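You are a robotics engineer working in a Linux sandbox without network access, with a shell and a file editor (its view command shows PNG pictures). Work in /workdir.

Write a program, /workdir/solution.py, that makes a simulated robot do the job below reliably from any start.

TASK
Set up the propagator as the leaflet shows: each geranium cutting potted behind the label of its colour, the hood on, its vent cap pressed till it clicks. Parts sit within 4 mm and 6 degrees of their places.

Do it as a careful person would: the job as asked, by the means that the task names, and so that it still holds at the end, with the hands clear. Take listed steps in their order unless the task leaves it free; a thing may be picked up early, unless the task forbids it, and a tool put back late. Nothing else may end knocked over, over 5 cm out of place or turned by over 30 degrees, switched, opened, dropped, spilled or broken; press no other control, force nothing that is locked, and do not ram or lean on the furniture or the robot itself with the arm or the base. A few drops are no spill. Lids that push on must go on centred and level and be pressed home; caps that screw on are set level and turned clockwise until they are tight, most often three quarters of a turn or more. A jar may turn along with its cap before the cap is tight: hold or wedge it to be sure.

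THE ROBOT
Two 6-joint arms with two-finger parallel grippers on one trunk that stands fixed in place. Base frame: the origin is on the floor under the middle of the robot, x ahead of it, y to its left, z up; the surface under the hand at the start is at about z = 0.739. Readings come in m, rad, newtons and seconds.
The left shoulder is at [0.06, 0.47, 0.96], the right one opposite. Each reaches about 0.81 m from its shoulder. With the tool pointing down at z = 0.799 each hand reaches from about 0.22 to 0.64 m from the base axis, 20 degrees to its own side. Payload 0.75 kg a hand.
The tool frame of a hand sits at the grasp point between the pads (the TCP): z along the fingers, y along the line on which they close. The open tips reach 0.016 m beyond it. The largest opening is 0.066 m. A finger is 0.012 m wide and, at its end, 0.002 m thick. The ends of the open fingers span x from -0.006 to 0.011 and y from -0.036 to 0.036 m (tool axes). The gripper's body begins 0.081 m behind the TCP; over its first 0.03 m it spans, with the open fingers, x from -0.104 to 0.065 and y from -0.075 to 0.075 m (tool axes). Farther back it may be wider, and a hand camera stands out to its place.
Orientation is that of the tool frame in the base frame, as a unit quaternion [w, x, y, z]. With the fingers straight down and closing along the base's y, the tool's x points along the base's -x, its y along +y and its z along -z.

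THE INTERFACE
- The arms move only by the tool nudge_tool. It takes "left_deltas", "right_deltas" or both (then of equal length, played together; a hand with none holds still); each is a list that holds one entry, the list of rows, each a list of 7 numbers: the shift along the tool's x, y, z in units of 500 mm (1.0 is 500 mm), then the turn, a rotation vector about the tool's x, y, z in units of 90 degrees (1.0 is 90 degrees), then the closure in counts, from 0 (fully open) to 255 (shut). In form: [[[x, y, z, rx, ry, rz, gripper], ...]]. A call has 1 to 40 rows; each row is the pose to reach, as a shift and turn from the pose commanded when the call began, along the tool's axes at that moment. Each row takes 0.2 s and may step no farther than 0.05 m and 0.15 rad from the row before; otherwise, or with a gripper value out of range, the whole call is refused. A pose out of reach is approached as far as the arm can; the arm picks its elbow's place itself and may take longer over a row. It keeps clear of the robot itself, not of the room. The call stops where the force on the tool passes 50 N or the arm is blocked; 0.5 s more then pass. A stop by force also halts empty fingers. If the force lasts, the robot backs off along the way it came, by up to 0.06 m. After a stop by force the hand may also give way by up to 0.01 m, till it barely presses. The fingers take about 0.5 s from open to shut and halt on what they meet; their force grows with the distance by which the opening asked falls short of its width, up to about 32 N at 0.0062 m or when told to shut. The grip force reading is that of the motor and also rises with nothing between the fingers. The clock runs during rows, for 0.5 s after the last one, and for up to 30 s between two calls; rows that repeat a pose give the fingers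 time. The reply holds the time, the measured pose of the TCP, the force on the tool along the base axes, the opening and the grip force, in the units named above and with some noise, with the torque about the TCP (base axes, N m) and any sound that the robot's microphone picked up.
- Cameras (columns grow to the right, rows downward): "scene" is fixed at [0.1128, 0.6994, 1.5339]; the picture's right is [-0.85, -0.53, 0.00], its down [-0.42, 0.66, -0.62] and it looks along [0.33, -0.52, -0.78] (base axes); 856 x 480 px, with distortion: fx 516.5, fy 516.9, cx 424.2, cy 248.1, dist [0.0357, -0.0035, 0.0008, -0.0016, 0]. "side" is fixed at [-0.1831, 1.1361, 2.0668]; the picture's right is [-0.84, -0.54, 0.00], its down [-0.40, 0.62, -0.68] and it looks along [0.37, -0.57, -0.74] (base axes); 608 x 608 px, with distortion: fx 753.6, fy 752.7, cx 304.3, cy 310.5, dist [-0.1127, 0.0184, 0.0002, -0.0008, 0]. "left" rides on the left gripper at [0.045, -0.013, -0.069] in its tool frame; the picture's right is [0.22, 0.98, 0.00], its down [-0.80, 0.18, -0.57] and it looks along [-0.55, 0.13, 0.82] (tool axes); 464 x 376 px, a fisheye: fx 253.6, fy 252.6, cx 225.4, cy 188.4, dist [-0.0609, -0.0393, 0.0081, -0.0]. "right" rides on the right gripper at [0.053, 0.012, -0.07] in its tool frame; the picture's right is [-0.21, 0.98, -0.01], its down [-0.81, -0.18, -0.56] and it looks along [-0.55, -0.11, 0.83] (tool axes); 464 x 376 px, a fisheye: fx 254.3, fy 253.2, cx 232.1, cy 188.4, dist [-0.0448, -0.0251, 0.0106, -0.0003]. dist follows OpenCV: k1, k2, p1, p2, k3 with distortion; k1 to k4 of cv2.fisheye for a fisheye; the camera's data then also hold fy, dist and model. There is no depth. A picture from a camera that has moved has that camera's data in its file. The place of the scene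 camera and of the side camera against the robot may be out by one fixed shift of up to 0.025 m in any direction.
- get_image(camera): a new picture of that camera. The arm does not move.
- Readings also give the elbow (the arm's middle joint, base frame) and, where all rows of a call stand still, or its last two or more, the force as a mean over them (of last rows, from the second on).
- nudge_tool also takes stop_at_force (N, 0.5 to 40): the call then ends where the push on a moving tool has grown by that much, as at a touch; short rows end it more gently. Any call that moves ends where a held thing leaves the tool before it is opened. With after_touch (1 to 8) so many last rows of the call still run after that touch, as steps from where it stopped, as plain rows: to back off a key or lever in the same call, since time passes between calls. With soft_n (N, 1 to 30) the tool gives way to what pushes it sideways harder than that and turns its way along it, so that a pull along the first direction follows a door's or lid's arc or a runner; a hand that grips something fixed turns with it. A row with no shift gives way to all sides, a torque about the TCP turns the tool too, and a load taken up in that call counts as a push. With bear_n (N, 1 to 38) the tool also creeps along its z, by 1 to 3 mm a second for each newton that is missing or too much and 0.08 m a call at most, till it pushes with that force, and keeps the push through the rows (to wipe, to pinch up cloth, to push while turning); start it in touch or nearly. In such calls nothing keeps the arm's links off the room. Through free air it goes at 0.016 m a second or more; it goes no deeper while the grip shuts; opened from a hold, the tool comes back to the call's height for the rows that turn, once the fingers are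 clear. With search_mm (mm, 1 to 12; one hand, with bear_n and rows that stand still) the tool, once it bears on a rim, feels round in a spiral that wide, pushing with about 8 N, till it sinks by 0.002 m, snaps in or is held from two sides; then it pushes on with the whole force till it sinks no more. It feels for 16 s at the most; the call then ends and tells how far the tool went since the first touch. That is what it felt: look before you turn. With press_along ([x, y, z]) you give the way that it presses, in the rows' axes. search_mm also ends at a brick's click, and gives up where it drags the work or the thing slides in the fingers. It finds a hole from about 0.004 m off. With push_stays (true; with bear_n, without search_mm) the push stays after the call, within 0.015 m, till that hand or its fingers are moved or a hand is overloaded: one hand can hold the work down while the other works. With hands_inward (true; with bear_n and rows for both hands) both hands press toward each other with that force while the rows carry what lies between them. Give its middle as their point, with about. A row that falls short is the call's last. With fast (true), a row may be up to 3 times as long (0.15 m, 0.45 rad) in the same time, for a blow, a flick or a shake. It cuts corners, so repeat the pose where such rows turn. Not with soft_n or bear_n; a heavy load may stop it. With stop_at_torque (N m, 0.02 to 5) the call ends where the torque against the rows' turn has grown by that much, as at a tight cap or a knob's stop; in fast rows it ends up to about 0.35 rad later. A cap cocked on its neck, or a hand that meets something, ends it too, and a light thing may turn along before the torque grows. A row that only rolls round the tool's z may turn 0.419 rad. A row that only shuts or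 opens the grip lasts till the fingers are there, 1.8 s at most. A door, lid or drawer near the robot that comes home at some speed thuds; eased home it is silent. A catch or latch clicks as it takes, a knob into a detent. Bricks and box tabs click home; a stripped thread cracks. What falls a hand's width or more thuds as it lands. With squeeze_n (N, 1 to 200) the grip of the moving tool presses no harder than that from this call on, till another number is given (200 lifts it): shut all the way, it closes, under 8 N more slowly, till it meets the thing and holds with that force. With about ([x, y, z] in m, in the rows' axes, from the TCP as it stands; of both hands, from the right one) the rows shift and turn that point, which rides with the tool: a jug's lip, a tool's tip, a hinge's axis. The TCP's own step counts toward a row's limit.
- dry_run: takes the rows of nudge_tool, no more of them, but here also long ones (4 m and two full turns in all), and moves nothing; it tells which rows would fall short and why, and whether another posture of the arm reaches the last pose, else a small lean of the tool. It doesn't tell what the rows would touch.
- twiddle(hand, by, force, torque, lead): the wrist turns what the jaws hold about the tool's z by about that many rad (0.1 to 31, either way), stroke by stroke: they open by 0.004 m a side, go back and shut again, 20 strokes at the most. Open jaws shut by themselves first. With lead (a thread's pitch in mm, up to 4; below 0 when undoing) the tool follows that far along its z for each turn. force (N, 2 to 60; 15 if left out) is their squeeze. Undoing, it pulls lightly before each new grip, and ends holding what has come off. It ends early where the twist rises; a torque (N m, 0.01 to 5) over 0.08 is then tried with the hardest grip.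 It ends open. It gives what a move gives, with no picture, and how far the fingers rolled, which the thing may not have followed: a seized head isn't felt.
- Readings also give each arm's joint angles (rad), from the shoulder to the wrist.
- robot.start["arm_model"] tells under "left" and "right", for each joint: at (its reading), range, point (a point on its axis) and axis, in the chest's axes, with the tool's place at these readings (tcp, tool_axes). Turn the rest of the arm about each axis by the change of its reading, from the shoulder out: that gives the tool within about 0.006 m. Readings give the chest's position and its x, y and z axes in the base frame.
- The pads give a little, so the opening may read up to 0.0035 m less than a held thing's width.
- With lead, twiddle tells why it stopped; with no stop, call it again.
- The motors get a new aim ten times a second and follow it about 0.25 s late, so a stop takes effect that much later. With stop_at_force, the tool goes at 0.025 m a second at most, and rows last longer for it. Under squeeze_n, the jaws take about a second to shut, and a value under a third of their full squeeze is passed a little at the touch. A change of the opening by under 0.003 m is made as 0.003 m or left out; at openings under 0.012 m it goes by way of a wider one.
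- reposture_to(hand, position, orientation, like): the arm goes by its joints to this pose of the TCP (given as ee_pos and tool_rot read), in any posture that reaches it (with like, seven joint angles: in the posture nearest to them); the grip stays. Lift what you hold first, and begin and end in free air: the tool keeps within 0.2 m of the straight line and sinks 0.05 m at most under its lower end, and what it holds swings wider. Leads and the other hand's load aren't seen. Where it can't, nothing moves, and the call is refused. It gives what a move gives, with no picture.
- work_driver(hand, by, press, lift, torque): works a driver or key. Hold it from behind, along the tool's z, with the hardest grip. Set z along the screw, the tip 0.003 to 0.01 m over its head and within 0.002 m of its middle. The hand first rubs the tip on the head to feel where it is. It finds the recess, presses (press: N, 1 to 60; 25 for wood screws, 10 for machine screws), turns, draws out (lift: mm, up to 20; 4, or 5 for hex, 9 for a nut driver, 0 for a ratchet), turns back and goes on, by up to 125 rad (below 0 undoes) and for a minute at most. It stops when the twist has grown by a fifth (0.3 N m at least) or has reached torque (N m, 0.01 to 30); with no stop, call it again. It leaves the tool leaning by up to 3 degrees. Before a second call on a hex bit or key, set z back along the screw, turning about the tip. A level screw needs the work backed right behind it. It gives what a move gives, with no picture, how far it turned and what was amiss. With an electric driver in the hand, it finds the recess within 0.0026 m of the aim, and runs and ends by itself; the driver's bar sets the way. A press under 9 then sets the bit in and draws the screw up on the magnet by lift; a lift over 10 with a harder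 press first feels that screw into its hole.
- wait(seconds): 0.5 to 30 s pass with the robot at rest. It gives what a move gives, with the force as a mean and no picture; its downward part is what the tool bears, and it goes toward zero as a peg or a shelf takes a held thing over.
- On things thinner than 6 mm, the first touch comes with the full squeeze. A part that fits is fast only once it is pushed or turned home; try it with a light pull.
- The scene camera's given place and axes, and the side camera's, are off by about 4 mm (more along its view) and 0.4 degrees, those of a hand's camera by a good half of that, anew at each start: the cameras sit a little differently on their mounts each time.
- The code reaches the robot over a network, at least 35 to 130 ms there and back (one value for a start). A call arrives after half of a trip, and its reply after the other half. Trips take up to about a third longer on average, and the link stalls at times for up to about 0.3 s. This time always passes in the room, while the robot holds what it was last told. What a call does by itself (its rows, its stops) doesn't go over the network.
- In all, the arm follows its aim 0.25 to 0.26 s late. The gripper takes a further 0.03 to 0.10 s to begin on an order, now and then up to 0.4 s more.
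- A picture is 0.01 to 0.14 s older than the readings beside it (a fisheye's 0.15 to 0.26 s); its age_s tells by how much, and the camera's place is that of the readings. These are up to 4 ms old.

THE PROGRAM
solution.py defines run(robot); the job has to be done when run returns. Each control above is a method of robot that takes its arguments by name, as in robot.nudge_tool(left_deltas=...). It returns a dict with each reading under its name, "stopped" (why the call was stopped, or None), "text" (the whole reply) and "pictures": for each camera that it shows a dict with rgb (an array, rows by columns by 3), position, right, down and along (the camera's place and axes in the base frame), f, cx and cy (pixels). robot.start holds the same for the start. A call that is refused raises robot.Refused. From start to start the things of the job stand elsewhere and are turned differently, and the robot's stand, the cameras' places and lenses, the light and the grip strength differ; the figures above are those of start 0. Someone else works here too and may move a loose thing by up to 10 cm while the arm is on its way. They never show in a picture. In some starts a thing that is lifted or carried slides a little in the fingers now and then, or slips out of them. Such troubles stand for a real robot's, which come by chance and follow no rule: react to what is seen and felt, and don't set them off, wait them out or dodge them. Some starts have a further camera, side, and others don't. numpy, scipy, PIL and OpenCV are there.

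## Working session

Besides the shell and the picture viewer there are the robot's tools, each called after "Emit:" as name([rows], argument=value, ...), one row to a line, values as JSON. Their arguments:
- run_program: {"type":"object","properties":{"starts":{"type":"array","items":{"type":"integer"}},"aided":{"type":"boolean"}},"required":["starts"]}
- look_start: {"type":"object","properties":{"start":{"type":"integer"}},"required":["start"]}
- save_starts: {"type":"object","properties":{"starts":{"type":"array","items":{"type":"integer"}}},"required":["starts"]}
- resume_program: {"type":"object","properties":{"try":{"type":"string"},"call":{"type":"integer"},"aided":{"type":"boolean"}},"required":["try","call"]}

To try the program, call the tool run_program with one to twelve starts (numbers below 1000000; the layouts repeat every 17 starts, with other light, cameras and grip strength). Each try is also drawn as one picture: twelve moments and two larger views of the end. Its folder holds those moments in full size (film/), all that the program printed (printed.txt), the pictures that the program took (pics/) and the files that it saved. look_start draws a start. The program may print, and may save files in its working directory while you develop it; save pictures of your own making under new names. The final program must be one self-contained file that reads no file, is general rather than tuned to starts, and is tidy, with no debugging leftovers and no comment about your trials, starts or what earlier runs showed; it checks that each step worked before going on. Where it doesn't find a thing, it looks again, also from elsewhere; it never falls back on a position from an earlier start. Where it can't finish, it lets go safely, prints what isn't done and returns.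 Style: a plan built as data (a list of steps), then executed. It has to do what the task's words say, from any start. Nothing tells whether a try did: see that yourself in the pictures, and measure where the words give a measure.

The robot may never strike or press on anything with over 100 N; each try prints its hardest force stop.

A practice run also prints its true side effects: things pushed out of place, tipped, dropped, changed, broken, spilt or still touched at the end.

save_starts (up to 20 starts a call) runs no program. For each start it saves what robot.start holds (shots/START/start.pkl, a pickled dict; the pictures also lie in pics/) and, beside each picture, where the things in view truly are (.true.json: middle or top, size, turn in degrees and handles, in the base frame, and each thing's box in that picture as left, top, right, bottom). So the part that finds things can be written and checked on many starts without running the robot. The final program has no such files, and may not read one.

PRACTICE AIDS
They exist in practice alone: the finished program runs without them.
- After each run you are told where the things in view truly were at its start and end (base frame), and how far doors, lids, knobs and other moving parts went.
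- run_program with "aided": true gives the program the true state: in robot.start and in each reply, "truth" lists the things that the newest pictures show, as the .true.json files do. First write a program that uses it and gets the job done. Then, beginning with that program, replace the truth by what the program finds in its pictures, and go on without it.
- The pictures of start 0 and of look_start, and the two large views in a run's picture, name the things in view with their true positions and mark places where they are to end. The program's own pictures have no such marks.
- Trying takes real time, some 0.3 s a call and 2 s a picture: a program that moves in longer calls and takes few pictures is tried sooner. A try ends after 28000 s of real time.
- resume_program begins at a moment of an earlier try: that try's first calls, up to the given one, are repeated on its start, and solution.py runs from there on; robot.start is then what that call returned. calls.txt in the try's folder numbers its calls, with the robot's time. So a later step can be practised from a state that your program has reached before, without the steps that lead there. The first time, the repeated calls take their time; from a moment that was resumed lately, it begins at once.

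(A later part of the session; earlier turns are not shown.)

```bash
cd /workdir && cat src/65_lookout.py src/70_handling.py src/60_survey.py
```

```text
AHEAD = np.array([0.5, 0.15, TABLE_HEIGHT])
# Where each hand's camera is aimed, from the base's middle (m), with the hand's swerve and pitch (degrees).
OUTLOOKS = {
    "right": [(-0.07, -0.1, 0, 0), (-0.05, -0.2, 55, -10), (0.05, -0.2, -55, 10), (0.1, -0.2, 0, 15)],
    "left": [(-0.07, 0.1, 0, 0), (0.12, 0, 0, 15), (0.05, 0.15, -55, 10), (-0.02, 0.2, 55, -10), (0.08, 0.3, 0, -10),
             (0.06, 0.28, -65, -15)],
}


class Lookout:
    """Finds the parts, at first and whenever one is not where it was thought to be."""

    def __init__(self, world):
        self.world = world

    def fixed_pictures(self):
        for arm in self.world.arms.values():
            arm.park()
        return [self.world.picture(camera) for camera in sorted(self.world.fixed_cameras)]

    def picture_of(self, arm, point, swerve, pitch, distance=0.3):
        self.world.make_room(arm)
        arm.travel(arm.view(point, swerve * DEG, pitch * DEG, distance))
        return self.world.picture(arm.side)

    def first_survey(self):
        """Calibrate all cameras on the large parts, then find the rest in all pictures together."""
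        world, parts = self.world, self.world.parts
        pictures = self.fixed_pictures()
        for picture in pictures:
            self.register(picture)
        for side, outlooks in OUTLOOKS.items():
            for x, y, swerve, pitch in outlooks:
                middle = parts["base"].middle if parts["base"].parent else AHEAD
                pictures.append(self.picture_of(world.arms[side], middle + [x, y, 0], swerve, pitch))
                self.register(pictures[-1])
            world.fit(pictures[-1], world.arms[side].fingers)
        self.find(pictures, [part for part in parts.values() if not part.parent])
        feet = [moved(part.model, part.shape.corners)[:, :2] for part in world.known()]
        if feet:
            world.tabletop = ConvexHull(np.vstack(feet)).equations

    def register(self, picture):
        """Fit a picture to the known parts, and take up further landmarks that it shows beyond doubt."""
        world = self.world
        known = world.known()
        if known and (world.fit(picture, known, WELL_SEEN) or 0) < WELL_SEEN:
            return
        for part in world.parts.values():
            if part.kind in (BASE, GRID, POT) and not part.parent:
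                score, place = Survey(world, [picture], world.known()).search(part, [part.rest()], *self.whereabouts(part))[0]
                self.suppose(part, place)
                fit = Fit(world, picture, [part]).search()
                part.doubt(40, 15)
                if score > CONVINCING and fit.refine().support.get(part, 0) > max(0.65, part.kind.visibility):
                    fit.accept()
                else:
                    part.parent = None

    def whereabouts(self, part):
        """A point and a radius within which a part is to be expected."""
        parts = self.world.parts
        if part.last_parent:
            return part.last_pose[:3, 3], 0.2
        if part.kind is LABEL and parts["rack"].parent:
            return parts["rack"].middle, 0.13
        return (parts["base"].middle, 0.42) if parts["base"].parent else (AHEAD, 0.5)

    def find(self, pictures, parts, fallen=False):
        """Take up those parts whose colours and edges agree with the pictures at some pose."""
        world, belief = self.world, self.world.belief
        survey = Survey(world, pictures, world.standing())
        for part in parts:
            levels = [RACK_PLATE * (part.kind is LABEL)] + [0, 36] * fallen
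            rests = [part.rest(tilt, level) for tilt in (0, *part.kind.tumbles * fallen) for level in set(levels)]
            before, best, to_beat = (belief.mean, belief.cov), None, CONVINCING + part.kind.visibility
            candidates = survey.search(part, rests, *self.whereabouts(part))
            if part.last_parent in world.known():
                self.suppose(part, part.last_pose)
                candidates.insert(0, (survey.score(part) + CONVINCING, part.last_pose))
            for score, place in candidates:
                if score > max(CONVINCING / 2, to_beat - 1):
                    belief.mean, belief.cov = map(np.copy, before)
                    merit = score + self.adopt(pictures, part, place)
                    if merit > to_beat:
                        best, to_beat = place, merit
            belief.mean, belief.cov = before
            part.parent = None
            if best is not None:
                self.adopt(pictures, part, best)
                survey.allow_for([part])

    def suppose(self, part, place):
        world, rack = self.world, self.world.parts["rack"]
        if part.kind is LABEL and lean(place) < 0.1 and rack.parent and np.linalg.norm(place[:3, 3] - rack.middle) < 0.1:
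            place = pose(place[:3, 3], rack.pose[:3, :3])
        if part.kind in (BASE, HOOD) and place[1, 0] > 0:
            place = place @ turn(Z * math.pi)
        part.lay(part.last_parent if place is part.last_pose else world.table, place)
        part.doubt(4, 300 / part.shape.radius)

    def adopt(self, pictures, part, place):
        """Take a part to be near a pose and fit it to the nearest pictures. Gives the share of its edges that they show."""
        self.suppose(part, place)
        supports = []
        for picture in sorted(pictures, key=lambda each: np.linalg.norm(each.camera.pose[:3, 3] - part.middle) / each.focal[0]):
            for arm in self.world.arms.values():
                arm.forget_jitter()
            support = self.world.fit(picture, part.family(), part.kind.visibility) if len(supports) < 5 else None
            supports += [] if support is None else [support]
        return sum(supports) / max(2, len(supports))

    def colour_score(self, pictures, part):
        others = [other for other in self.world.standing() if other is not part]
        return Survey(self.world, pictures, others).score(part)

    def check(self, picture, part, doubt):
        """Follow a part that may have moved by about so many mm, or give it up as lost."""
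        part.doubt(doubt, doubt / 2)
        tracked = self.world.track(picture, part)
        if not tracked:
            needed = 0.1 if tracked is None else 0.4 if part.kind.visibility < WELL_SEEN else math.inf
            if self.colour_score([picture], part) < needed:
                part.lose()
                raise Trouble(f"the {part.name} is not where it was")
        return picture

    def shows(self, picture, part):
        support = Fit(self.world, picture, [part]).refine().support.get(part, 0)
        return support > part.kind.visibility + 0.1 or self.colour_score([picture], part) > 0.4

    def confirm(self, arm, parts):
        """See that parts are where they are thought to be, from further sides if need be. Those that aren't are lost."""
        root = parts[0].root()
        for swerve in (None, -40, 40, 0):
            if swerve is None:
                picture = self.world.picture(arm.side)
            else:
                picture = self.picture_of(arm, parts[0].middle, swerve, 0, 0.22)
            self.check(picture, root, 2)
            parts = [part for part in parts if not self.shows(picture, part)]
            if not parts:
                return
        for part in parts[::-1]:
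            part.lose()
        raise Trouble(f"the {parts[0].name} is not seen in its place")

    def find_again(self):
        """Look for the parts whose places aren't known, from more and more sides."""
        world = self.world
        pictures = self.fixed_pictures()
        for part in world.parts.values():
            for offset in ((0, 0, 0), (-0.1, 0.12, 0), (0.05, -0.15, 0)):
                if part.parent or part.kind is RACK:
                    break
                point = self.whereabouts(part)[0] + offset
                point[2] = world.table.pose[2, 3] + 0.03
                free = [arm for arm in world.arms.values() if not arm.held]
                arm = min(free, key=lambda each: np.linalg.norm(each.shoulder[:3, 3] - point))
                pictures += [self.picture_of(arm, point, swerve, pitch) for swerve, pitch in ((-60, -5), (0, -20), (60, -5))]
                self.find(pictures, [part], fallen=bool(part.kind.tumbles))


# ---------------------------------------------------------------- choosing how to hold and carry a part

PITCHES = np.array([0, 7, -7, 14, -14, 21, -21, 28, -28, 34, 40, 45, 50, 55, 60, 65, 70]) * DEG
TURNING_PITCHES = np.array([90, -90, 45, -45, 35, -35, 55, -55, 70, -70, 110, -110, 130, -130, 20, -20, 180]) * DEG
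PAD_DEPTH = 4 * MM
DETOUR = 10.0


@dataclass
class Seat:
    """Where a part is to go: on which parent, and at what pose on it in a kit of the nominal size."""
    parent: object
    local: np.ndarray

    def pose(self, world):
        scale = world.size if isinstance(self.parent, Part) else 1
        return self.parent.pose @ pose(self.local[:3, 3] * scale, self.local[:3, :3])


@dataclass
class Hold:
    cost: float
    arm: Arm = None
    grip: Grip = None
    tool: np.ndarray = None  # in the part's frame
    seat: Seat = None


def awkwardness(arm, tool, gap, obstacles):
    """The cost of a tool pose: tilt, nearness to the joints' limits and to other things. Infinite if it can't be had."""
    leeway = min(arm.leeway(tool), arm.leeway(raised(tool, 0.06)))
    if leeway < 0.02:
        return math.inf
    parts = hand_parts(tool, gap)
    room = clearance(parts, obstacles)
    body, *fingers = ((moved(model, shape.corners)[:, 2].min() - arm.world.table.pose[2, 3]) / MM for shape, model in parts)
    room = min(room, body)
    if room < 1.5 or min(fingers) < -3:
        return math.inf
    tilt = math.pi - lean(tool)
    stretch = max(0.0, np.linalg.norm(moved(tool, -Z * HAND) - arm.shoulder[:3, 3]) - 0.5)
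    return ((tilt / 0.4) ** 2 + (stretch / 0.035) ** 2 + (max(0.0, 0.25 - leeway) / 0.12) ** 2 + (6 / room) ** 2
            + 0.04 * arm.joints_for(tool)[5] ** 2)


def choose_hold(world, part, start, seat, bound=math.inf, foreseen=()):
    """The easiest way to take a part at a pose and let it go at a seat, if there is one that costs less than a bound."""
    to_come = [(other.shape, other_seat.pose(world) @ inverse(other.pose) @ other.model) for other, other_seat in foreseen]
    around_start, around_goal = (world.obstacles(part, each, *dict(foreseen)) + to_come for each in (part.parent, seat.parent))
    goal = raised(seat.pose(world), part.kind.release * MM * isinstance(seat.parent, Part))
    pitches = PITCHES if max(lean(start), lean(goal)) < 0.3 else TURNING_PITCHES
    best = Hold(bound)
    for grip, pitch, arm in itertools.product(part.kind.grips, pitches, world.arms.values()):
        if grip.drawback + 2 * (pitch / 0.4) ** 2 * (pitches is PITCHES) >= best.cost:
            continue
        plain = hand_pose(np.array(grip.point) * MM * world.size, grip.yaw * DEG, pitch) @ pose(Z * PAD_DEPTH)
        tools = [each @ plain for each in part.turns()]
        leaving = grip.drawback + min(awkwardness(arm, goal @ tool, grip.parting * MM, around_goal) for tool in tools)
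        for tool in tools if leaving < best.cost else ():
            cost = leaving + awkwardness(arm, start @ tool, grip.opening * MM, around_start)
            if cost < best.cost:
                best = Hold(cost, arm, grip, tool, seat)
    return best


def stopovers(world, part):
    """A few free places on the table where a part can be put down to be taken anew."""
    shoulders = np.array([arm.shoulder[:2, 3] for arm in world.arms.values()])
    spots = np.indices(np.array(MAP_CELLS) // 5).reshape(2, -1).T * 5 * CELL + MAP_CORNER
    reaches = np.linalg.norm(spots[:, None] - shoulders, axis=2)
    rests = [turn(Z * heading(part.pose)) @ part.rest()] * (part.kind is not LABEL)
    if lean(part.pose) > 0.3 and part.kind.tumbles:
        rests += [turn(Z * yaw * DEG) @ part.rest(part.kind.tumbles[0]) for yaw in range(0, 360, 60)]
    obstacles = world.obstacles(part)

    def is_free(seat, room):
        model = in_mm(seat.pose(world))
        overhang = (moved(model, part.shape.corners)[:, :2] @ world.tabletop[:, :2].T + world.tabletop[:, 2]).max()
        return overhang < -0.015 * (part.kind is not HOOD) and clearance([(part.shape, model)], obstacles, room) >= room

    for rest, remoteness, room in itertools.product(rests, (reaches.max(1), *abs(reaches.T - 0.4)), (25, 60)):
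        seats = (Seat(world.table, pose([*spot, rest[2, 3] * world.size], rest[:3, :3])) for spot in spots[remoteness.argsort()])
        yield from itertools.islice((seat for seat in seats if is_free(seat, room)), 1)


def choose_route(world, part, seat, detour=DETOUR, foreseen=()):
    """The hold with which a part starts for its seat: directly, or toward a stopover if that is worth the detour."""
    best = choose_hold(world, part, part.pose, seat, foreseen=foreseen)
    bound = best.cost - detour
    for stop in stopovers(world, part) if best.cost > DETOUR + 3 else ():
        first = choose_hold(world, part, part.pose, stop, bound)
        if first.arm:
            second = choose_hold(world, part, stop.pose(world), seat, bound - first.cost, foreseen)
            if second.arm:
                best, bound = first, first.cost + second.cost
    return best
# ---------------------------------------------------------------- finding things by their colours

# Ranges of hue (degrees), chroma and brightness, all taken against the grey of the table.
ANY = (-999, 999)
SHADES = {
    "clay": ((9, 29), (0.45, 9), ANY), "red": ((-14, 19), (0.6, 9), ANY), "pink": ((-55, -9), (0.3, 0.78), ANY),
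    "purple": ((-115, -58), (0.22, 9), ANY), "white": (ANY, (-1, 0.25), (0.35, 9)), "yellow": ((42, 70), (0.3, 9), (0, 9)),
    "green": ((108, 183), (0.1, 9), (-9, 0.1)), "wood": ((22, 52), (0.22, 0.62), (-9, 0.2)),
    "dark": (ANY, (-1, 0.6), (-9, -0.5)), "pale": (ANY, (-1, 0.18), (0.15, 9)), "clear": (ANY, (-1, 0.3), (0.1, 9)),
}
SOFTNESS = (7, 0.08, 0.4)
CELL = 3 * MM
MAP_CORNER, MAP_CELLS = np.array([0.17, -0.5]), (230, 460)
CONVINCING = 0.22


class View:
    """A picture made ready for looking up colours at points in the room."""

    def __init__(self, world, picture):
        self.picture, self.camera = picture, picture.camera.pose
        rows, columns = picture.rgb.shape[:2]
        pixels = np.stack(np.meshgrid(np.arange(0, columns, 4), np.arange(0, rows, 4)), -1)
        self.rays = picture.rays(pixels) @ self.camera[:3, :3].T
        self.depth = np.full(pixels.shape[:2], np.inf)
        self.hide(picture.screens, 6)
        spots = np.stack(np.meshgrid(np.arange(0.3, 0.7, 0.01), np.arange(-0.2, 0.6, 0.01), world.table.pose[2, 3]), -1)
        pixels, seen = self.locate(spots.reshape(-1, 3))
        grey = np.median(lookup(picture.plain, pixels[seen]) if seen.sum() > 100 else picture.plain[picture.usable > 0], 0)
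        colour = np.log(((picture.plain - 16) / np.maximum(grey - 16, 1) + 0.125) / 1.125)
        warm, green = colour @ [1, -0.5, -0.5], colour @ [0, 0.866, -0.866]
        self.features = ((np.degrees(np.arctan2(green, warm)) + 150) % 360 - 150, np.hypot(warm, green), colour.mean(2))

    def hide(self, placed, margin):
        hits = first_hits(placed, self.camera[:3, 3], self.rays.reshape(-1, 3), margin)[0]
        self.depth = np.minimum(self.depth, hits.reshape(self.depth.shape))

    def locate(self, points):
        """Pixels of points, and whether nothing known hides them."""
        local = moved(inverse(self.camera), points)
        pixels = self.picture.project(local)
        columns, rows = np.clip(np.round(pixels / 4), 0, np.array(self.depth.shape[::-1]) - 1).astype(int).T
        return pixels, (self.depth[rows, columns] > np.linalg.norm(local, axis=-1)) & self.picture.shows(pixels)

    def likeness(self, shade):
        """How much each pixel has a shade, from 0 to 1. White is what is brighter than the table nearby."""
        hue, chroma, brightness = self.features
        if shade == "white":
            weight = np.exp(-(brightness / 0.25) ** 2 - (chroma / 0.15) ** 2)
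            level = cv2.GaussianBlur(weight * brightness, (0, 0), 16) / (cv2.GaussianBlur(weight, (0, 0), 16) + 0.01)
            brightness = 2.5 * (brightness - level)
        result = 1
        for feature, (low, high), soft in zip((hue, chroma, brightness), SHADES[shade], SOFTNESS):
            result = result * np.clip(np.minimum(feature - low, high - feature) / soft + 0.5, 0, 1)
        return cv2.dilate(result.astype(np.float32), np.ones((3, 3)), iterations=int(shade in LEAFLET_ORDER))


class Survey:
    """Slides a part's swatches over maps of the table that tell, level by level, where the pictures agree on a shade."""

    def __init__(self, world, pictures, known):
        self.world = world
        self.views = [View(world, picture) for picture in pictures]
        self.likeness, self.layers = {}, {}
        self.allow_for(known)

    def allow_for(self, parts):
        self.layers.clear()
        for view in self.views:
            view.hide([(part.shape, part.model) for part in parts], 1.5)

    def evidence(self, shade, points):
        if shade not in self.likeness:
            self.likeness[shade] = [view.likeness(shade) for view in self.views]
        total = count = 0
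        for view, likeness in zip(self.views, self.likeness[shade]):
            pixels, seen = view.locate(points)
            seen &= points[:, 2] > self.world.table.pose[2, 3] - CELL
            total, count = total + lookup(likeness, pixels) * seen, count + seen
        return total / np.maximum(count, min(len(self.views), 2.5)), count > 0

    def layer(self, shade, level):
        if (shade, level) not in self.layers:
            cells = np.indices(MAP_CELLS).reshape(2, -1).T * CELL + MAP_CORNER
            points = np.c_[cells, np.full(len(cells), self.world.table.pose[2, 3] + level * 2 * CELL)]
            self.layers[shade, level] = np.pad(self.evidence(shade, points)[0].reshape(MAP_CELLS).astype(np.float32), 80)
        return self.layers[shade, level]

    def _mean_map(self, shade, points):
        total = 0
        for x, y, level in np.round(points / [CELL, CELL, 2 * CELL]).astype(int) + [80, 80, 0]:
            total = total + self.layer(shade, level)[x:x + MAP_CELLS[0], y:y + MAP_CELLS[1]]
        return total / len(points)

    def search(self, part, rests, near, radius):
        """Likely poses, with their scores, of a part that rests in one of these ways, expected within a radius of a point."""
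        world, places, scores = self.world, [], []
        for rest in rests:
            arc = 2 * math.pi / (part.kind.turns if abs(rest[2, 2]) > 0.99 else 1)
            for yaw in np.arange(0, arc, min(15 * DEG, 9 / part.shape.radius)):
                places.append(turn(Z * yaw) @ pose(rest[:3, 3] * world.size, rest[:3, :3]))
                scores.append(np.min([self._mean_map(shade, moved(places[-1], inside[:, :3] * MM * world.size))
                                      - self._mean_map(shade, moved(places[-1], outside[:, :3] * MM * world.size))
                                      for shade, inside, outside in part.shape.swatches], 0))
        cells = np.moveaxis(np.indices(MAP_CELLS), 0, 2) * CELL + MAP_CORNER
        score = np.max(scores, 0) - np.maximum(0, np.linalg.norm(cells - near[:2], axis=2) - radius) * 2
        found = []
        for _ in range(5):
            peak = np.unravel_index(score.argmax(), score.shape)
            place = places[np.argmax([each[peak] for each in scores])]
            found.append((score[peak], world.table.pose @ pose([*cells[peak], 0]) @ place))
            score[np.linalg.norm(cells - cells[peak], axis=2) < 15 * MM] = -1
        return found

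    def score(self, part):
        """How well the pictures show a part where it is believed to be."""
        scores = []
        for shade, *samples in part.shape.swatches:
            (inside, seen), (outside, _) = (self.evidence(shade, moved(part.model, each[:, :3])) for each in samples)
            scores += [inside[seen].mean() - outside.mean()] if seen.any() else []
        return min(scores, default=CONVINCING)
```

```bash
cd /workdir && cat src/25_kit.py src/40_world.py src/45_fitting.py
```

```text
COLOURS = {
    "table": (125, 130, 130), "grid": (138, 148, 150), "shade": (100, 105, 105), "slot": (55, 58, 58),
    "green": (25, 48, 32), "mat": (80, 78, 74), "clay": (140, 76, 56), "hollow": (80, 42, 30),
    "soil": (42, 36, 32), "leaf": (50, 90, 45), "red": (150, 30, 35), "white": (190, 190, 175),
    "pink": (190, 90, 140), "purple": (85, 45, 140), "yellow": (210, 175, 55), "wood": (100, 80, 58),
    "hand": (42, 45, 52), "band": (40, 48, 46), "clear": (140, 160, 168),
}
TINTS = {name: np.log(np.array(rgb) + 16.0) for name, rgb in COLOURS.items()}

PLACES = (-102, -34, 34, 102)  # along the grid, from left to right
POT_ROW, LABEL_ROW, VENT, RACK_PLATE = 12, -37, 90, 6


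def frame_of(material, outer, inner, heights, spacing):
    """Four boxes round a rectangle."""
    boxes = []
    for side in (-1, 1):
        boxes.append(box(material, (-outer[0], outer[0]), (side * inner[1], side * outer[1]), heights, spacing))
        boxes.append(box(material, (side * inner[0], side * outer[0]), (-outer[1], outer[1]), heights, spacing))
    return boxes


def base_shape():
    solids = [*frame_of("green", (151, 61), (148, 58), (37, 47), 9),
              *frame_of("green", (149, 59), (143, 53), (38, 39.5), math.inf),
              *frame_of("green", (145, 55), (142, 52), (9, 40), 9),
              *(box("green", (side * 136, side * 142), (-52, 52), (9, 28), 9) for side in (-1, 1)),
              box("green", (-145, 145), (-55, 55), (0, 8), 9), box("mat", (-144, 144), (-54, 54), (5, 9))]
    around = np.vstack([rectangle((110, 12), 30, (8, 0)), rectangle((185, 90), 30, (6, 3))])
    return Shape(0.45, solids, swatches=[("green", rectangle((145, 55), 30, (10, 5)), around)])


def grid_shape():
    marks = [(rectangle((141, 51), 8, (30, 14)), "grid", "shade")]
    plate, around = [rectangle((134, 44), 8, (10, 4))], [rectangle((152, 62), 8, (6, 4))]
    for x in PLACES:
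        marks.append((circle(24.1, 8, 20, (x, POT_ROW), -1), "grid", "shade"))
        marks.append((rectangle((9.5, 2), 8, (5, 1), (x, LABEL_ROW), -1), "grid", "slot"))
        plate.append(circle(3, 8, 2, (x, -22)))
        around.append(circle(15, 8, 6, (x, POT_ROW)))
    return Shape(0.08, [box("grid", (-141, 141), (-51, 51), (0, 8))], marks, [("pale", np.vstack(plate), np.vstack(around))])


def pot_shape():
    solids = [Cone("clay", (18.7, 27.8), (0, 47.5), (20, 5)), Cone("clay", (28.5, 28.5), (47.5, 52), (32, 1))]
    return Shape(0.3, solids, [(circle(23.5, 52, 24, outward=-1), "clay", "hollow")],
                 [("clay", np.vstack([circle(22, 48, 10), circle(13, 8, 5)]), np.vstack([circle(40, 48, 10), circle(34, 8, 6)]))])


def cutting_shape(colour):
    solids = [Cone("soil", (14.4, 19.8), (0, 40.6), (24, 6)), Cone("leaf", (4, 4), (40.6, 92)),
              Cone("leaf", (21, 24), (57, 79)), Cone(colour, (11, 9), (92, 101))]
    return Shape(0.4, solids, swatches=[(colour, circle(3, 96, 4), circle(20, 96, 8)),
                                        ("dark", np.vstack([circle(9, 8, 5), circle(12, 30, 5)]), circle(36, 18, 10))])


def label_shape(colour):
    face = np.vstack([stroke((-8, 0, z), (8, 0, z), Z, 3) for z in (36, 50, 58, 62)])
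    return Shape(0.12, [box(colour, (-8.9, 8.9), (-1.45, 1.45), (0, 62), 4.2)],
                 [(rectangle((8.9, 1.45), 62, (5, 1)), colour, "table")] * (colour == "white"),
                 [(colour, face, np.vstack([stroke((x, y, 30), (x, y, 85), Z, 3) for y in (-10, 10)])) for x in (-18, 18)])


def hood_shape():
    solids = [*frame_of("band", (146.3, 56.3), (145.6, 55.6), (0, 7.8), 11),
              box("clear", (-146, 146), (-56, 56), (7.8, 96), 13), box("green", (-24, 24), (-6.8, 6.8), (96.6, 114.7), 4)]
    return Shape(0.5, solids, [(circle(10.5, 96, 20, (VENT, 0), -1), "clear", "shade")],
                 [("green", stroke((-22, 0, 108), (22, 0, 108), Z, 5), rectangle((40, 24), 108, (4, 2))),
                  ("clear", rectangle((134, 46), 96, (10, 4)), rectangle((165, 75), 96, (10, 4)))])


def cap_shape():
    solids = [Cone("yellow", (8.4, 8.4), (0, 7.3), (16, 1)), Cone("yellow", (15.5, 15.5), (7.3, 17.4), (28, 2))]
    return Shape(0.35, solids, swatches=[("yellow", circle(10, 13, 8), circle(25, 13, 10))])


def rack_shape():
    rails = [box("wood", (-100, 100), (side * 2, side * 8), (RACK_PLATE, 26)) for side in (-1, 1)]
    return Shape(0.4, [box("wood", (-100, 100), (-20, 20), (0, RACK_PLATE), 9), *rails],
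                 [(rectangle((100, 2), 26, (14, 0), outward=-1), "wood", "soil")],
                 [("wood", rectangle((94, 14), 6, (12, 2)), rectangle((112, 36), 6, (8, 4)))])


def finger_shape(side):
    """One finger in the tool's axes, its pad at y = 0."""
    def section(xs, ys, z):
        return corners_of(xs, side * np.array(ys), (z,))

    tip, waist = section((-0.85, 9.1), (0, 1.68), 15.85), section((-16.47, 17.72), (4.29, 20.87), -28)
    root = [(x, side * y, z) for y in (5.8, 21.5)
            for x, z in ((-22, -44), (19, -41), (30, -50), (33, -57), (31, -64), (31, -81), (-19, -81), (-25, -57))]
    return Shape(0.1, [Hull("hand", tip + waist, 3), Hull("hand", waist + section((-22.5, 21), (5.9, 21.5), -45)),
                  Hull("hand", root)])


# ---------------------------------------------------------------- what the robot believes

class Belief:
    """One Gaussian over all that is uncertain: calibration, table height, kit size and every pose."""

    def __init__(self):
        self.mean = np.zeros(0)
        self.cov = np.zeros((0, 0))

    def add(self, spread, mean=0.0):
        index = len(self.mean) + np.arange(len(spread))
        self.mean = np.pad(self.mean, (0, len(spread)))
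        self.cov = np.pad(self.cov, (0, len(spread)))
        self.reset(index, spread, mean)
        return index

    def reset(self, index, spread, mean=0.0):
        self.mean[index] = mean
        self.cov[index, :] = self.cov[:, index] = 0
        self.loosen(index, np.diag(spread))

    def loosen(self, index, root):
        self.cov[np.ix_(index, index)] += root @ root.T

    def root(self, index):
        """A matrix that turns independent unit deviations into deviations of these entries."""
        block = self.cov[np.ix_(index, index)]
        size = np.sqrt(np.abs(np.diag(block))) + 1e-9
        values, vectors = np.linalg.eigh(block / size / size[:, None])
        return size[:, None] * vectors * np.sqrt(np.maximum(values, 0))


def spread(shift, tilt):
    """Standard deviations of a pose from mm and degrees (one number each, or one an axis)."""
    return np.r_[np.ones(3) * shift * MM, np.ones(3) * tilt * DEG]


class Frame:
    """A pose that depends on some entries (index) of the belief."""

    def __init__(self, belief, index, at):
        self.belief, self.index, self.at = belief, index, at

    @property
    def pose(self):
        return self.at(self.belief.mean)


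def slopes(function, state, index):
    """A function's value and its derivatives by some entries of the state."""
    value, changes = function(state), []
    for entry in index:
        nudged = state.copy()
        nudged[entry] += 1e-6
        changes.append((function(nudged) - value) / 1e-6)
    return value, np.array(changes)


class Thing:
    """A shape that rides on a parent: the table, another thing or a hand."""

    def __init__(self, world, name, shape, scaled=True):
        self.world, self.belief = world, world.belief
        self.name, self.shape, self.scaled = name, shape, scaled
        self.own = self.belief.add(np.zeros(6))
        self.parent = None
        self.local = np.eye(4)

    def put(self, parent, local, uncertainty):
        """Place the thing on a parent. On another thing, local is given for a kit of the nominal size."""
        self.parent, self.local = parent, local
        self.belief.reset(self.own, uncertainty)

    @property
    def index(self):
        return np.unique(np.r_[self.parent.index, self.own, self.world.size_index])

    def at(self, state):
        local = self.local.copy()
        if isinstance(self.parent, Thing):
            local[:3, 3] *= state[self.world.size_index]
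        return self.parent.at(state) @ local @ twist(state[self.own])

    def model_at(self, state):
        """From the shape's mm to the base frame."""
        model = self.at(state)
        model[:3, :3] *= MM * (state[self.world.size_index] if self.scaled else 1)
        return model

    @property
    def pose(self):
        return self.at(self.belief.mean)

    @property
    def model(self):
        return self.model_at(self.belief.mean)

    @property
    def middle(self):
        return moved(self.model, self.shape.middle)


# ---------------------------------------------------------------- fitting shapes to pictures

def edge_samples(shape, eye):
    """All edge samples of a shape: rows, whether they face the eye, tint inside, tint outside (nan: what's behind)."""
    rows, shown, inside, outside = [], [], [], []
    groups = [(*solid.outline(eye), solid.material, None) for solid in shape.solids]
    groups += [(samples, samples[:, 2] < eye[2], inner, outer) for samples, inner, outer in shape.marks]
    for samples, facing, inner, outer in groups:
        rows.append(samples)
        shown.append(facing)
        inside.append(np.tile(TINTS[inner], (len(samples), 1)))
        outside.append(np.tile(TINTS[outer] if outer else [np.nan] * 3, (len(samples), 1)))
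    return np.vstack(rows), np.concatenate(shown), np.vstack(inside), np.vstack(outside)


def first_hits(placed, eye, rays, margin=0.0):
    """Distance to the first opaque solid along each ray, and its tint. placed: (shape, model matrix) pairs."""
    distance = np.full(len(rays), np.inf)
    tint = np.tile(TINTS["table"], (len(rays), 1))
    for shape, model in placed:
        back = np.linalg.inv(model)
        local_eye, local_rays = moved(back, eye), rays @ back[:3, :3].T
        miss = np.linalg.norm(np.cross(shape.middle - local_eye, unit(local_rays)), axis=1)
        near = np.flatnonzero(miss < shape.radius + margin)
        for solid in shape.solids if len(near) else ():
            if solid.material != "clear":
                entry = solid.entry(local_eye, local_rays[near], margin)
                nearer = entry < distance[near]
                distance[near[nearer]] = entry[nearer]
                tint[near[nearer]] = TINTS[solid.material]
    return distance, tint


class Edges:
    """The edges of a shape that should show in a picture, with the colour step expected across each."""

    def __init__(self, picture, camera, shape, model, others):
        eye, seen_from = camera[:3, 3], inverse(camera) @ model
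        rows, shown, inside, outside = edge_samples(shape, moved(np.linalg.inv(model), eye))
        pixels = picture.project(moved(seen_from, rows[:, :3]))
        numbers = np.flatnonzero(shown & picture.shows(pixels))
        rows, inside, outside, pixels = rows[numbers], inside[numbers], outside[numbers], pixels[numbers]
        points = rows[:, :3]
        along = picture.project(moved(seen_from, points + 0.2 * rows[:, 3:6])) - pixels
        outward = picture.project(moved(seen_from, points + 0.2 * rows[:, 6:])) - pixels
        normals = unit(along)[:, ::-1] * [1, -1]
        normals *= np.sign((normals * outward).sum(1))[:, None]
        distance = np.linalg.norm(moved(model, points) - eye, axis=1)

        beside = picture.rays(pixels + 1.5 * normals) @ camera[:3, :3].T
        behind, tint = first_hits([(shape, model), *others], eye, beside)
        is_mark = ~np.isnan(outside[:, 0])
        step = inside - np.where(is_mark[:, None], outside, tint)
        hue = step - step.mean(1, keepdims=True)
        blend_of = unit(hue + (step - hue) * np.where(np.linalg.norm(hue, axis=1, keepdims=True) > 0.2, 0.012, 1))
        strength = (blend_of * step).sum(1)
        cover = first_hits(others, eye, unit(moved(model, points) - eye), margin=2.0)[0]
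        keep = (strength > 0.15) & (cover > distance - 4 * MM) & (is_mark | (behind > distance - 3 * MM))

        self.picture, self.numbers = picture, numbers[keep]
        self.points, self.pixels, self.normals = points[keep], pixels[keep], normals[keep]
        self.blend, self.strength, self.distance = blend_of[keep], strength[keep], distance[keep]
        self.contrast = (blend_of * 2 * np.tanh(step / 2)).sum(1)[keep]
        self.roughness = shape.roughness * MM * picture.focal[0] / self.distance
        crowd = np.linalg.norm(self.pixels[:, None] - self.pixels, axis=2) < 3
        self.share = 1 / np.maximum(1, (crowd & (self.normals @ self.normals.T > 0.5)).sum(1))

    def agreement(self, pixels, blur, some=slice(None)):
        """How well the picture shows these edges at each set of pixels: 1 at best."""
        reach = self.normals[some] * max(1.2, 1.2 * blur)
        image = self.picture.smooth(blur)
        step = ((lookup(image, pixels - reach) - lookup(image, pixels + reach)) * self.blend[some]).sum(-1)
        return np.tanh(2.5 * np.maximum(step / self.strength[some], -0.05)) @ self.share[some] / self.share[some].sum()

    def locate(self, pixels, reach):
        """Where the picture has each edge, near these pixels, and how clear it is there (0: not found)."""
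        offsets = np.arange(-reach - 1.5, reach + 1.75, 0.5)
        line = pixels[:, None] + offsets[:, None] * self.normals[:, None]
        along = (self.normals[:, ::-1] * [1, -1])[:, None]
        colours = sum(lookup(self.picture.plain, line + side * along) for side in (-2.1, -0.7, 0.7, 2.1))
        profile = (colours / colours.mean(1, keepdims=True) * self.blend[:, None]).sum(2)
        step = (profile[:, :-4] - profile[:, 4:]) / self.contrast[:, None]
        before, here, after = step[:, :-2], step[:, 1:-1], step[:, 2:]
        offsets = offsets[3:-3]
        peaks = np.where((here >= before) & (here > after), here, 0)
        best = (np.minimum(peaks, 0.8) * np.exp(-0.5 * (offsets / reach) ** 2)).argmax(1)
        before, here, after, peak = (values[np.arange(len(best)), best] for values in (before, here, after, peaks))
        shift = offsets[best] + np.clip(0.25 * (before - after) / np.minimum(before - 2 * here + after, -1e-9), -1, 1)
        return pixels + shift[:, None] * self.normals, np.where(peak > 0.12, np.minimum(peak / 0.35, 1), 0)


class Fit:
    """Pulls a copy of the belief toward the edges that some things show in one picture."""

    def __init__(self, world, picture, things):
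        self.world, self.belief, self.picture = world, world.belief, picture
        self.camera = picture.camera
        self.state = self.belief.mean.copy()
        self.keep(things)

    def _sample(self):
        camera = self.camera.at(self.state)
        placed = {thing: (thing.shape, thing.model_at(self.state)) for thing in (*self.world.known(), *self.things)}
        self.edges = {}
        for thing in self.things:
            others = [entry for other, entry in placed.items() if other is not thing]
            edges = Edges(self.picture, camera, *placed[thing], others + self.picture.screens * thing.scaled)
            if edges.share.sum() >= 5:
                self.edges[thing] = edges
        self.index = np.unique(np.concatenate([self.camera.index, *(thing.index for thing in self.edges)]))

    def keep(self, things):
        self.things, self.support = things, {}
        self._sample()
        return self

    def _project(self):
        """For each thing: the pixels of its edges, and their derivatives by the entries in index."""
        view, view_slopes = slopes(lambda state: inverse(self.camera.at(state)), self.state, self.camera.index)
        for thing, edges in self.edges.items():
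            model, model_slopes = slopes(thing.model_at, self.state, thing.index)
            change = np.zeros((len(self.index), 4, 4))
            change[np.searchsorted(self.index, self.camera.index)] += view_slopes @ model
            change[np.searchsorted(self.index, thing.index)] += view @ model_slopes
            points = moved(view @ model, edges.points)
            pixels = self.picture.project(points)
            lens = np.stack([self.picture.project(points + 1e-6 * axis) - pixels for axis in (X, Y, Z)], 2) / 1e-6
            shifts = np.einsum("kij,nj->nik", change[:, :3], np.c_[edges.points, np.ones(len(points))])
            yield edges, pixels, lens @ shifts

    def search(self):
        """Try many of the poses that the belief allows, and narrow down on those that suit the picture."""
        if not self.edges:
            return self
        parts = list(self._project())
        root = self.belief.root(self.index)
        stride = 1 + sum(len(pixels) for _, pixels, _ in parts) // 300
        some = slice(None, None, stride)
        sway = np.vstack([jacobian[some].reshape(-1, len(root)) for _, _, jacobian in parts]) @ root
        _, sizes, modes = np.linalg.svd(sway / math.sqrt(len(sway) / 2), full_matrices=False)
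        if sizes[0] < 1.2:
            return self
        count = min(7, (sizes > 0.5).sum())
        sizes, modes = sizes[:count], root @ modes[:count].T
        weights = np.sqrt([edges.share.sum() for edges, _, _ in parts])
        dice = np.random.default_rng(0)
        draws, width = 1.3 * dice.standard_normal((int(np.clip(sizes[0] ** 2 * 20, 300, 3000)), count)), 0.4
        for _ in range(7):
            blur = min((0, 1, 2, 3), key=lambda level: abs(level - 0.5 * width * sizes[0]))
            merit = sum(weight * edges.agreement(pixels[some] + np.moveaxis(jacobian[some] @ modes @ draws.T, 2, 0),
                                                 blur, some)
                        for weight, (edges, pixels, jacobian) in zip(weights, parts)) / weights.sum()
            best = draws[np.argsort(0.003 * (draws ** 2).sum(1) - merit)[:12]]
            steps = np.minimum(0.5, 0.6 * width * sizes[0] / sizes) * dice.standard_normal((240, count))
            draws, width = np.vstack([best, np.repeat(best, 20, 0) + steps]), width * 0.65
        self.state[self.index] += modes @ best[0]
        self._sample()
        return self

    def refine(self, reaches=(4, 2.5, 2)):
        """An iterated Kalman update on the nearest edges. Sets support: the share of each thing's edges found."""
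        if not self.edges:
            return self
        prior = self.belief.cov[np.ix_(self.index, self.index)]
        for reach in reaches:
            begun = (self.state - self.belief.mean)[self.index]
            rows = []
            for edges, pixels, jacobian in self._project():
                edges.found, clarity = edges.locate(pixels, reach)
                slope = np.einsum("ni,nik->nk", edges.normals, jacobian)
                rows.append((edges, slope, ((edges.found - pixels) * edges.normals).sum(1) + slope @ begun, clarity))
            change = begun
            for tolerance in (reach, reach / 2, 1.0, 0.8):
                self.information, pull = np.zeros_like(prior), np.zeros(len(prior))
                for edges, slope, miss, clarity in rows:
                    misfit = (miss - slope @ change) / np.hypot(tolerance, edges.roughness)
                    edges.weight = clarity * edges.share / (1 + misfit ** 2) ** 2
                    information, gradient = self._evidence(edges, slope, miss)
                    self.information += information
                    pull += gradient
                self.gain = np.linalg.inv(np.eye(len(prior)) + self.information @ prior)
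                change = prior @ self.gain @ pull
            self.state = self.belief.mean + self.belief.cov[:, self.index] @ self.gain @ pull
        self.surprise = math.sqrt(max(0.0, change @ self.gain @ pull))
        for thing, (edges, slope, miss, clarity) in zip(self.edges, rows):
            allowed = 1.1 + 1.5 * edges.roughness
            self.support[thing] = edges.share @ ((clarity > 0) & (abs(miss - slope @ change) < allowed)) / edges.share.sum()
        return self

    def _evidence(self, edges, slope, miss):
        """Normal equations of one thing's edges, allowing for a common shift and swelling of its outline."""
        weight = edges.weight / (0.45 ** 2 + (2.5 * edges.roughness) ** 2)
        common = np.c_[edges.normals, np.ones(len(miss))]
        slack = 0.2 + 0.7 * edges.roughness.mean()
        both = np.c_[slope, miss]
        coupling = common.T * weight @ both
        inner = common.T * weight @ common + np.diag(1 / np.array([slack, slack, 0.35]) ** 2)
        normal = both.T * weight @ both - coupling.T @ np.linalg.solve(inner, coupling)
        return normal[:-1, :-1], normal[:-1, -1]

    def accept(self):
        columns = self.belief.cov[:, self.index]
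        shrink = columns @ self.gain @ self.information @ columns.T
        self.belief.cov -= (shrink + shrink.T) / 2
        self.belief.mean = self.state
```

```bash
cd /workdir && cat dev.py ex8.py sm.py ed.py; cat src/10_geometry.py src/30_picture.py
```

```text
# ================= development harness (not part of the final program)
import pickle, time, os, traceback
np.set_printoptions(precision=1, suppress=True, linewidth=220)
_LOG = open("log.txt", "w", buffering=1)
class Rec:
    def __init__(s, robot):
        s.r, s.start, s.Refused, s.n, s.pics, s.t, s.truth, s.calls = robot, robot.start, robot.Refused, 0, 0, 0.0, robot.start.get("truth"), []
    def __getattr__(s, name):
        def call(**kw):
            s.n += 1
            r = getattr(s.r, name)(**kw)
            s.t = r.get("t", s.t)
            if name == "get_image": s.pics += 1; s.truth = (r.get("truth") or []) + [t for t in s.truth or [] if "clay" in t["name"] and not any(np.linalg.norm(np.subtract(u["centre"], t["centre"])) < .03 for u in r.get("truth") or []) or t["name"] not in [u["name"] for u in r.get("truth") or []]]
            else:
                x = [l for l in r.get("text", "").split("\n") if l and not l.startswith(("left_", "right_", "chest", "t:", "truth", "left joints", "right joints"))]
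                if x: log("   TEXT", name, " | ".join(x)[:400])
            s.calls.append((name, kw, {k: v for k, v in r.items() if k != "pictures"}))
            return r
        return call
REC = None
_print = print
def log(*a): _print("%3d %5.1f" % (REC.n, REC.t), *a, file=_LOG)
def six(T): return np.r_[T[:3, 3] / MM, rotation_vector(T) / DEG]
def wdiff(a, b): return np.r_[(a[:3, 3] - b[:3, 3]) / MM, rotation_vector(a[:3, :3] @ b[:3, :3].T) / DEG]
def true_of(part, m=None):
    w = part.name.split()
    c = [t for t in REC.truth or [] if t["name"].endswith(w[-1]) and (len(w) == 1 or w[1] == "pot" or t["name"].startswith(w[0]))]
    return min(c, key=lambda t: np.linalg.norm(t["centre"] - (part.middle if m is None else m))) if c else None
def terr(part):
    t = true_of(part) if isinstance(part, Part) and part.parent else None
    if not t: return ""
    return "err%s yaw%.0f tilt %.0f/%s" % ((part.middle - t["centre"]) / MM, 0 if part.kind.turns == ROUND else wrapped(heading(part.pose) / DEG - t["yaw"], 180), lean(part.pose) / DEG, t.get("tilt"))
def snapshot(w):
    return dict(mean=w.belief.mean.copy(), cov=w.belief.cov.copy(),
                parts={k: (None if p.parent is None else "table" if p.parent is w.table else getattr(p.parent, "name", None) or [s for s, a in w.arms.items() if a.tool is p.parent][0], p.local.copy()) for k, p in w.parts.items()},
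                arms={s: dict(held=a.held and a.held.name, **{k: np.copy(v) if isinstance(v, np.ndarray) else v for k, v in vars(a).items() if isinstance(v, (np.ndarray, float, int, bool))}) for s, a in w.arms.items()})
def restore(w, s):
    k = len(w.belief.mean) - len(s["mean"]); w.belief.mean, w.belief.cov = np.pad(s["mean"], (0, k)), np.pad(np.array(s["cov"], float), (0, k))
    for k, (par, local) in s["parts"].items():
        w.parts[k].parent = None if par is None else w.table if par == "table" else w.arms[par].tool if par in w.arms else w.parts[par]; w.parts[k].local = local
    for side, d in s["arms"].items():
        vars(w.arms[side]).update(d); w.arms[side].held = d["held"] and w.parts[d["held"]]
SNAPS = {}
def wrap(cls, name):
    def deco(f):
        old = getattr(cls, name)
        setattr(cls, name, lambda self, *a, **k: f(old, self, *a, **k))
    return deco
@wrap(World, "picture")
def _(old, w, camera):
    p = old(w, camera); s = snapshot(w); s["cov"] = s["cov"].astype(np.float32); SNAPS[REC.pics] = [camera, s, None]; return p
@wrap(World, "fit")
def _(old, w, picture, things, *a):
    t = time.process_time(); LAST[:] = [None]; sup = old(w, picture, things, *a); s = snapshot(w); del s["cov"]
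    if REC.pics in SNAPS: SNAPS[REC.pics][2] = s
    if not QUIET: log("look#%d" % REC.pics, picture.name[0], things[0].name if things else "", "n%d" % len(LAST[0] or ()), sup and "%.2f" % sup, *["%s:%.1f" % (t.name, v) for t, v in (LAST[0] or {}).items() if v < 0.5 and len(LAST[0]) > 1], terr(things[0]) if things else "")
    return sup
LAST = [None]
@wrap(Fit, "refine")
def _(old, f, *a):
    old(f, *a)
    if LAST[0] is None: LAST[0] = dict(f.support)
    return f
@wrap(Arm, "follow")
def _(old, a, path, *args, **k):
    try: return old(a, path, *args, **k)
    finally: log("  move", a.side[0], (moved(path[-1], FINGERTIP) - a.world.table.pose[:3, 3]) / MM, "miss", wdiff(a.tool.pose, path[-1]), "F", a.force)
@wrap(Arm, "shut")
def _(old, a, *args, **k):
    old(a, *args, **k); log("  shut gap %.1f" % (a.gap / MM))
@wrap(Survey, "search")
def _(old, s, part, rests, *a):
    found = old(s, part, rests, *a); SCORES[:] = found; return found
SCORES, QUIET = [], []
@wrap(Lookout, "adopt")
def _(old, k, pictures, part, place):
    QUIET.append(1); sup = old(k, pictures, part, place); QUIET.pop()
    ADOPT.setdefault(part.name, []).append("%.2f+%.2f" % ([sc for sc, T in SCORES if T is place][0], sup)); return sup
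ADOPT = {}
@wrap(Lookout, "find")
def _(old, k, pictures, parts, *a, **kw):
    ADOPT.clear(); old(k, pictures, parts, *a, **kw)
    for p in parts: x = ADOPT.get(p.name, [""]); log("FIND", p.name, x[-1] if p.parent else "NONE", terr(p), "of", *x[:-1 if p.parent else 9])
@wrap(Lookout, "colour_score")
def _(old, k, pictures, part):
    x = old(k, pictures, part); log("COLOUR", part.name, "%.2f" % x); return x
@wrap(Lookout, "shows")
def _(old, k, picture, part):
    LAST[:] = [None]; x = old(k, picture, part); log("SHOWS", part.name, x, "%.2f" % LAST[0].get(part, -1)); return x
@wrap(Worker, "insert")
def _(old, k, *a):
    ok = old(k, *a); p = k.hold.arm.held; log("INSERT", p.name, ok, six(inverse(k.hold.seat.pose(k.world)) @ p.pose)[:3]); return ok
@wrap(Worker, "is_seated")
def _(old, k, p, seat):
    ok = old(k, p, seat)
    if p.parent is seat.parent and p.root().parent: log("SEAT", p.name, ok, six(inverse(seat.pose(k.world)) @ p.pose)[:3], "%.0f" % (lean(p.pose) / DEG), terr(p))
    return ok
@wrap(Arm, "bear_down")
def _(old, a, f):
    b = a.tool.pose; x = old(a, f); log("BEAR", f, wdiff(a.tool.pose, b), a.force); return x
_route, _carry, _run = choose_route, carry_out, run
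def choose_route(w, p, *a):
    t = time.process_time(); h = _route(w, p, *a); log("ROUTE", p.name, "%.1f" % h.cost, h.arm and (h.arm.side, round(180 - lean(h.tool) / DEG), h.grip.drawback, h.seat.parent is w.table and h.seat.local[:3, 3] / MM), "%.0fs" % (time.process_time() - t)); return h
def carry_out(k, step):
    
    if str(step) not in CHECKS: checkpoint(k.world, str(step))
    CHECKS["tabletop"] = k.world.tabletop; return _carry(k, step)
def print(*a): log("PRINT", *a)
def dev_run(robot, body):
    global REC
    REC = Rec(robot)
    try: body(REC)
    except Exception:
        log(traceback.format_exc()); _print(traceback.format_exc()[-200:])
    finally:
        pickle.dump(dict(start=START[0] if START else robot.start, snaps=SNAPS, calls=REC.calls, checks=CHECKS), open("dev.pkl", "wb"))
CHECKS, START = {}, []
def checkpoint(w, name):
    CHECKS[name] = snapshot(w); log("=== CHECKPOINT", name)
def resumed(run, name):
    d = pickle.load(open(f"/workdir/runs/{run}/dev.pkl", "rb")); REC.start = d["start"]; START.append(d["start"])
    w = World(REC); restore(w, d["checks"][name]); return w
XS = dict(zip(LEAFLET_ORDER, 68 * (np.arange(4) - 1.5)))
def run(robot): dev_run(robot, _run)
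import sys,re,glob
for d in sorted(sum((glob.glob(f'/workdir/runs/{a}*') for a in sys.argv[1:]),[])):
    o=[]
    for l in open(d+'/log.txt'):
        w=re.sub(r' +',' ',l.strip()).replace('[ ','[').split(' ',2)
        if len(w)<3: continue
        n,_,t=w
        if t.startswith('FIND'):
            m=re.search(r' (-?\d\.\d\d)\+(\d\.\d\d)',t); e=re.search(r'err\[(.*?)\]',t); e=max(abs(float(x)) for x in e.group(1).split()) if e else 0
            if 'NONE' in t or e>14 or float(m[1])+float(m[2])<.9 or int(n)>40: o.append(f'{n}:{re.split(" err| of",t)[0]} e{e:.0f}')
        elif t.startswith('INSERT') and 'False' in t: o.append(f'{n}:ins-'+''.join(x[:2] for x in t[7:t.index('False')].split()))
        elif t.startswith('SEAT') and 'False' in t: o.append(f'{n}:{t[:t.index("err")-1] if "err" in t else t}')
        elif t.startswith('ROUTE') and 'array' in t: o.append(f'{n}:relay-'+''.join(x[:2] for x in re.split(r' \d',t[6:])[0].split()))
        elif t.startswith(('PRINT','TEXT')) : o.append(f'{n}:'+t.split(' ',1)[1].replace('nudge_tool ','').replace('is not where it was','GONE')[:70])
        elif 'Error' in l: o.append(l.strip()[:150])
    p=[]
    for x in o:
        if not p or x!=p[-1]: p.append(x)
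    print('##',d.split('/')[-1],' | '.join(p[:24]+p[24:][-1:]))
def sub(f,*pairs):
    f='/workdir/'+f; s=open(f).read()
    for a,b in zip(pairs[::2],pairs[1::2]):
        assert s.count(a)==1,(f,s.count(a),a[:70]); s=s.replace(a,b)
    open(f,'w').write(s)
def between(f,a,b,new):
    f='/workdir/'+f; s=open(f).read(); i=s.index(a); j=s.index(b,i+1) if b else len(s); open(f,'w').write(s[:i]+new+s[j:])
import contextlib
import itertools
import math
from dataclasses import dataclass, field

import cv2
import numpy as np
from scipy.spatial import ConvexHull
from scipy.spatial.transform import Rotation

MM = 0.001
DEG = math.pi / 180
X, Y, Z = np.eye(3)


# ---------------------------------------------------------------- poses (4 x 4)

def rotation(vector):
    return cv2.Rodrigues(np.asarray(vector, float))[0]


def rotation_vector(matrix):
    skew = 0.5 * np.array([matrix[2, 1] - matrix[1, 2], matrix[0, 2] - matrix[2, 0], matrix[1, 0] - matrix[0, 1]])
    if np.trace(matrix[:3, :3]) > 2.9999:
        return skew
    return cv2.Rodrigues(np.ascontiguousarray(matrix[:3, :3]))[0].ravel()


def pose(place=(0, 0, 0), axes=None):
    result = np.eye(4)
    result[:3, 3] = place
    if axes is not None:
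        result[:3, :3] = axes
    return result


def turn(vector):
    return pose(axes=rotation(vector))


def twist(six):
    return pose(six[:3], rotation(six[3:]))


def inverse(frame):
    axes = frame[:3, :3].T
    return pose(-axes @ frame[:3, 3], axes)


def moved(frame, points):
    return np.asarray(points) @ frame[:3, :3].T + frame[:3, 3]


def raised(frame, height):
    return pose(Z * height) @ frame


def heading(frame):
    return math.atan2(frame[1, 0], frame[0, 0])


def lean(frame):
    return math.acos(min(1.0, max(-1.0, frame[2, 2])))


def gap_between(a, b):
    """Distance and angle from one pose to another."""
    step = inverse(a) @ b
    return np.linalg.norm(step[:3, 3]), np.linalg.norm(rotation_vector(step))


def blend(a, b, share):
    step = inverse(a) @ b
    return a @ pose(step[:3, 3] * share, rotation(rotation_vector(step) * share))


def wrapped(angle, period=2 * math.pi):
    return (angle + period / 2) % period - period / 2


def unit(vectors):
    return vectors / (np.linalg.norm(vectors, axis=-1, keepdims=True) + 1e-12)


# ---------------------------------------------------------------- pictures

class Picture:
    """One camera picture with its lens model. Colours are logarithms, so gain and cast cancel in differences."""

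    def __init__(self, name, data):
        self.name = name
        self.rgb = np.asarray(data["rgb"])
        self.focal = np.array([data["f"], data.get("fy", data["f"])], float)
        self.centre = np.array([data["cx"], data["cy"]], float)
        self.dist = np.r_[data.get("dist", []), np.zeros(5)][:5]
        self.fisheye = data.get("model") == "fisheye"
        left, _, right = np.linalg.svd(np.array([data["right"], data["down"], data["along"]], float).T)
        self.told = pose(data["position"], left @ right)
        self.plain = cv2.GaussianBlur(self.rgb.astype(np.float32), (0, 0), 0.6) + 16
        self.colour = np.log(self.plain)
        self.blurred = {}
        self.angles = np.linspace(0, 1.45 if self.fisheye else 0.9, 300)
        self.radii = np.maximum.accumulate(self._radius(self.angles))
        self.usable = self._usable_area()
        self.camera, self.screens = None, []

    def _radius(self, angle):
        k = self.dist
        if self.fisheye:
            square = angle * angle
            return angle * (1 + square * (k[0] + square * (k[1] + square * (k[2] + square * k[3]))))
        slope = np.tan(np.minimum(angle, 0.9))
        square = slope * slope
        return slope * (1 + square * (k[0] + square * (k[1] + square * k[4])))

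    def _usable_area(self):
        rows, columns = self.rgb.shape[:2]
        area = np.zeros((rows, columns), np.float32)
        area[3:-3, 3:-3] = 1
        if self.fisheye:
            v, u = np.mgrid[:rows, :columns]
            ring = np.hypot(u - self.centre[0], v - self.centre[1]).astype(int)
            lit = np.bincount(ring.ravel(), self.rgb.max(2).ravel() > 14) / np.maximum(1, np.bincount(ring.ravel()))
            area[ring > np.flatnonzero(lit > 0.5).max() - 7] = 0
        return area

    def project(self, points):
        """Pixels of points given in the camera's frame."""
        sideways = np.hypot(points[..., 0], points[..., 1]) + 1e-9
        angle = np.arctan2(sideways, points[..., 2])
        radius = np.where(angle < self.angles[-1], self._radius(angle), 9.0)
        flat = points[..., :2] * (radius / sideways)[..., None]
        if not self.fisheye:
            skew = self.dist[[3, 2]]
            flat = flat * (1 + 2 * flat @ skew)[..., None] + (radius * radius)[..., None] * skew
        return flat * self.focal + self.centre

    def rays(self, pixels):
        """Unit directions, in the camera's frame, that pixels look along."""
        flat = (np.asarray(pixels, float) - self.centre) / self.focal
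        if not self.fisheye:
            skew = self.dist[[3, 2]]
            flat = flat * (1 - 2 * flat @ skew)[..., None] - (flat * flat).sum(-1)[..., None] * skew
        angle = np.interp(np.linalg.norm(flat, axis=-1), self.radii, self.angles)[..., None]
        return np.concatenate([unit(flat) * np.sin(angle), np.cos(angle)], -1)

    def smooth(self, blur):
        if blur not in self.blurred:
            self.blurred[blur] = cv2.GaussianBlur(self.colour, (0, 0), blur) if blur else self.colour
        return self.blurred[blur]

    def shows(self, pixels):
        return lookup(self.usable, pixels) > 0.99


def lookup(image, pixels):
    """Interpolated values of an image at an array of pixels."""
    flat = np.asarray(pixels, np.float32).reshape(-1, 2)
    padded = np.zeros((len(flat) // 1024 + 1, 1024, 2), np.float32)
    padded.reshape(-1, 2)[:len(flat)] = flat
    values = cv2.remap(image, padded, None, cv2.INTER_LINEAR, borderMode=cv2.BORDER_REPLICATE)
    return values.reshape(-1, *image.shape[2:])[:len(flat)].reshape(np.shape(pixels)[:-1] + image.shape[2:])
```

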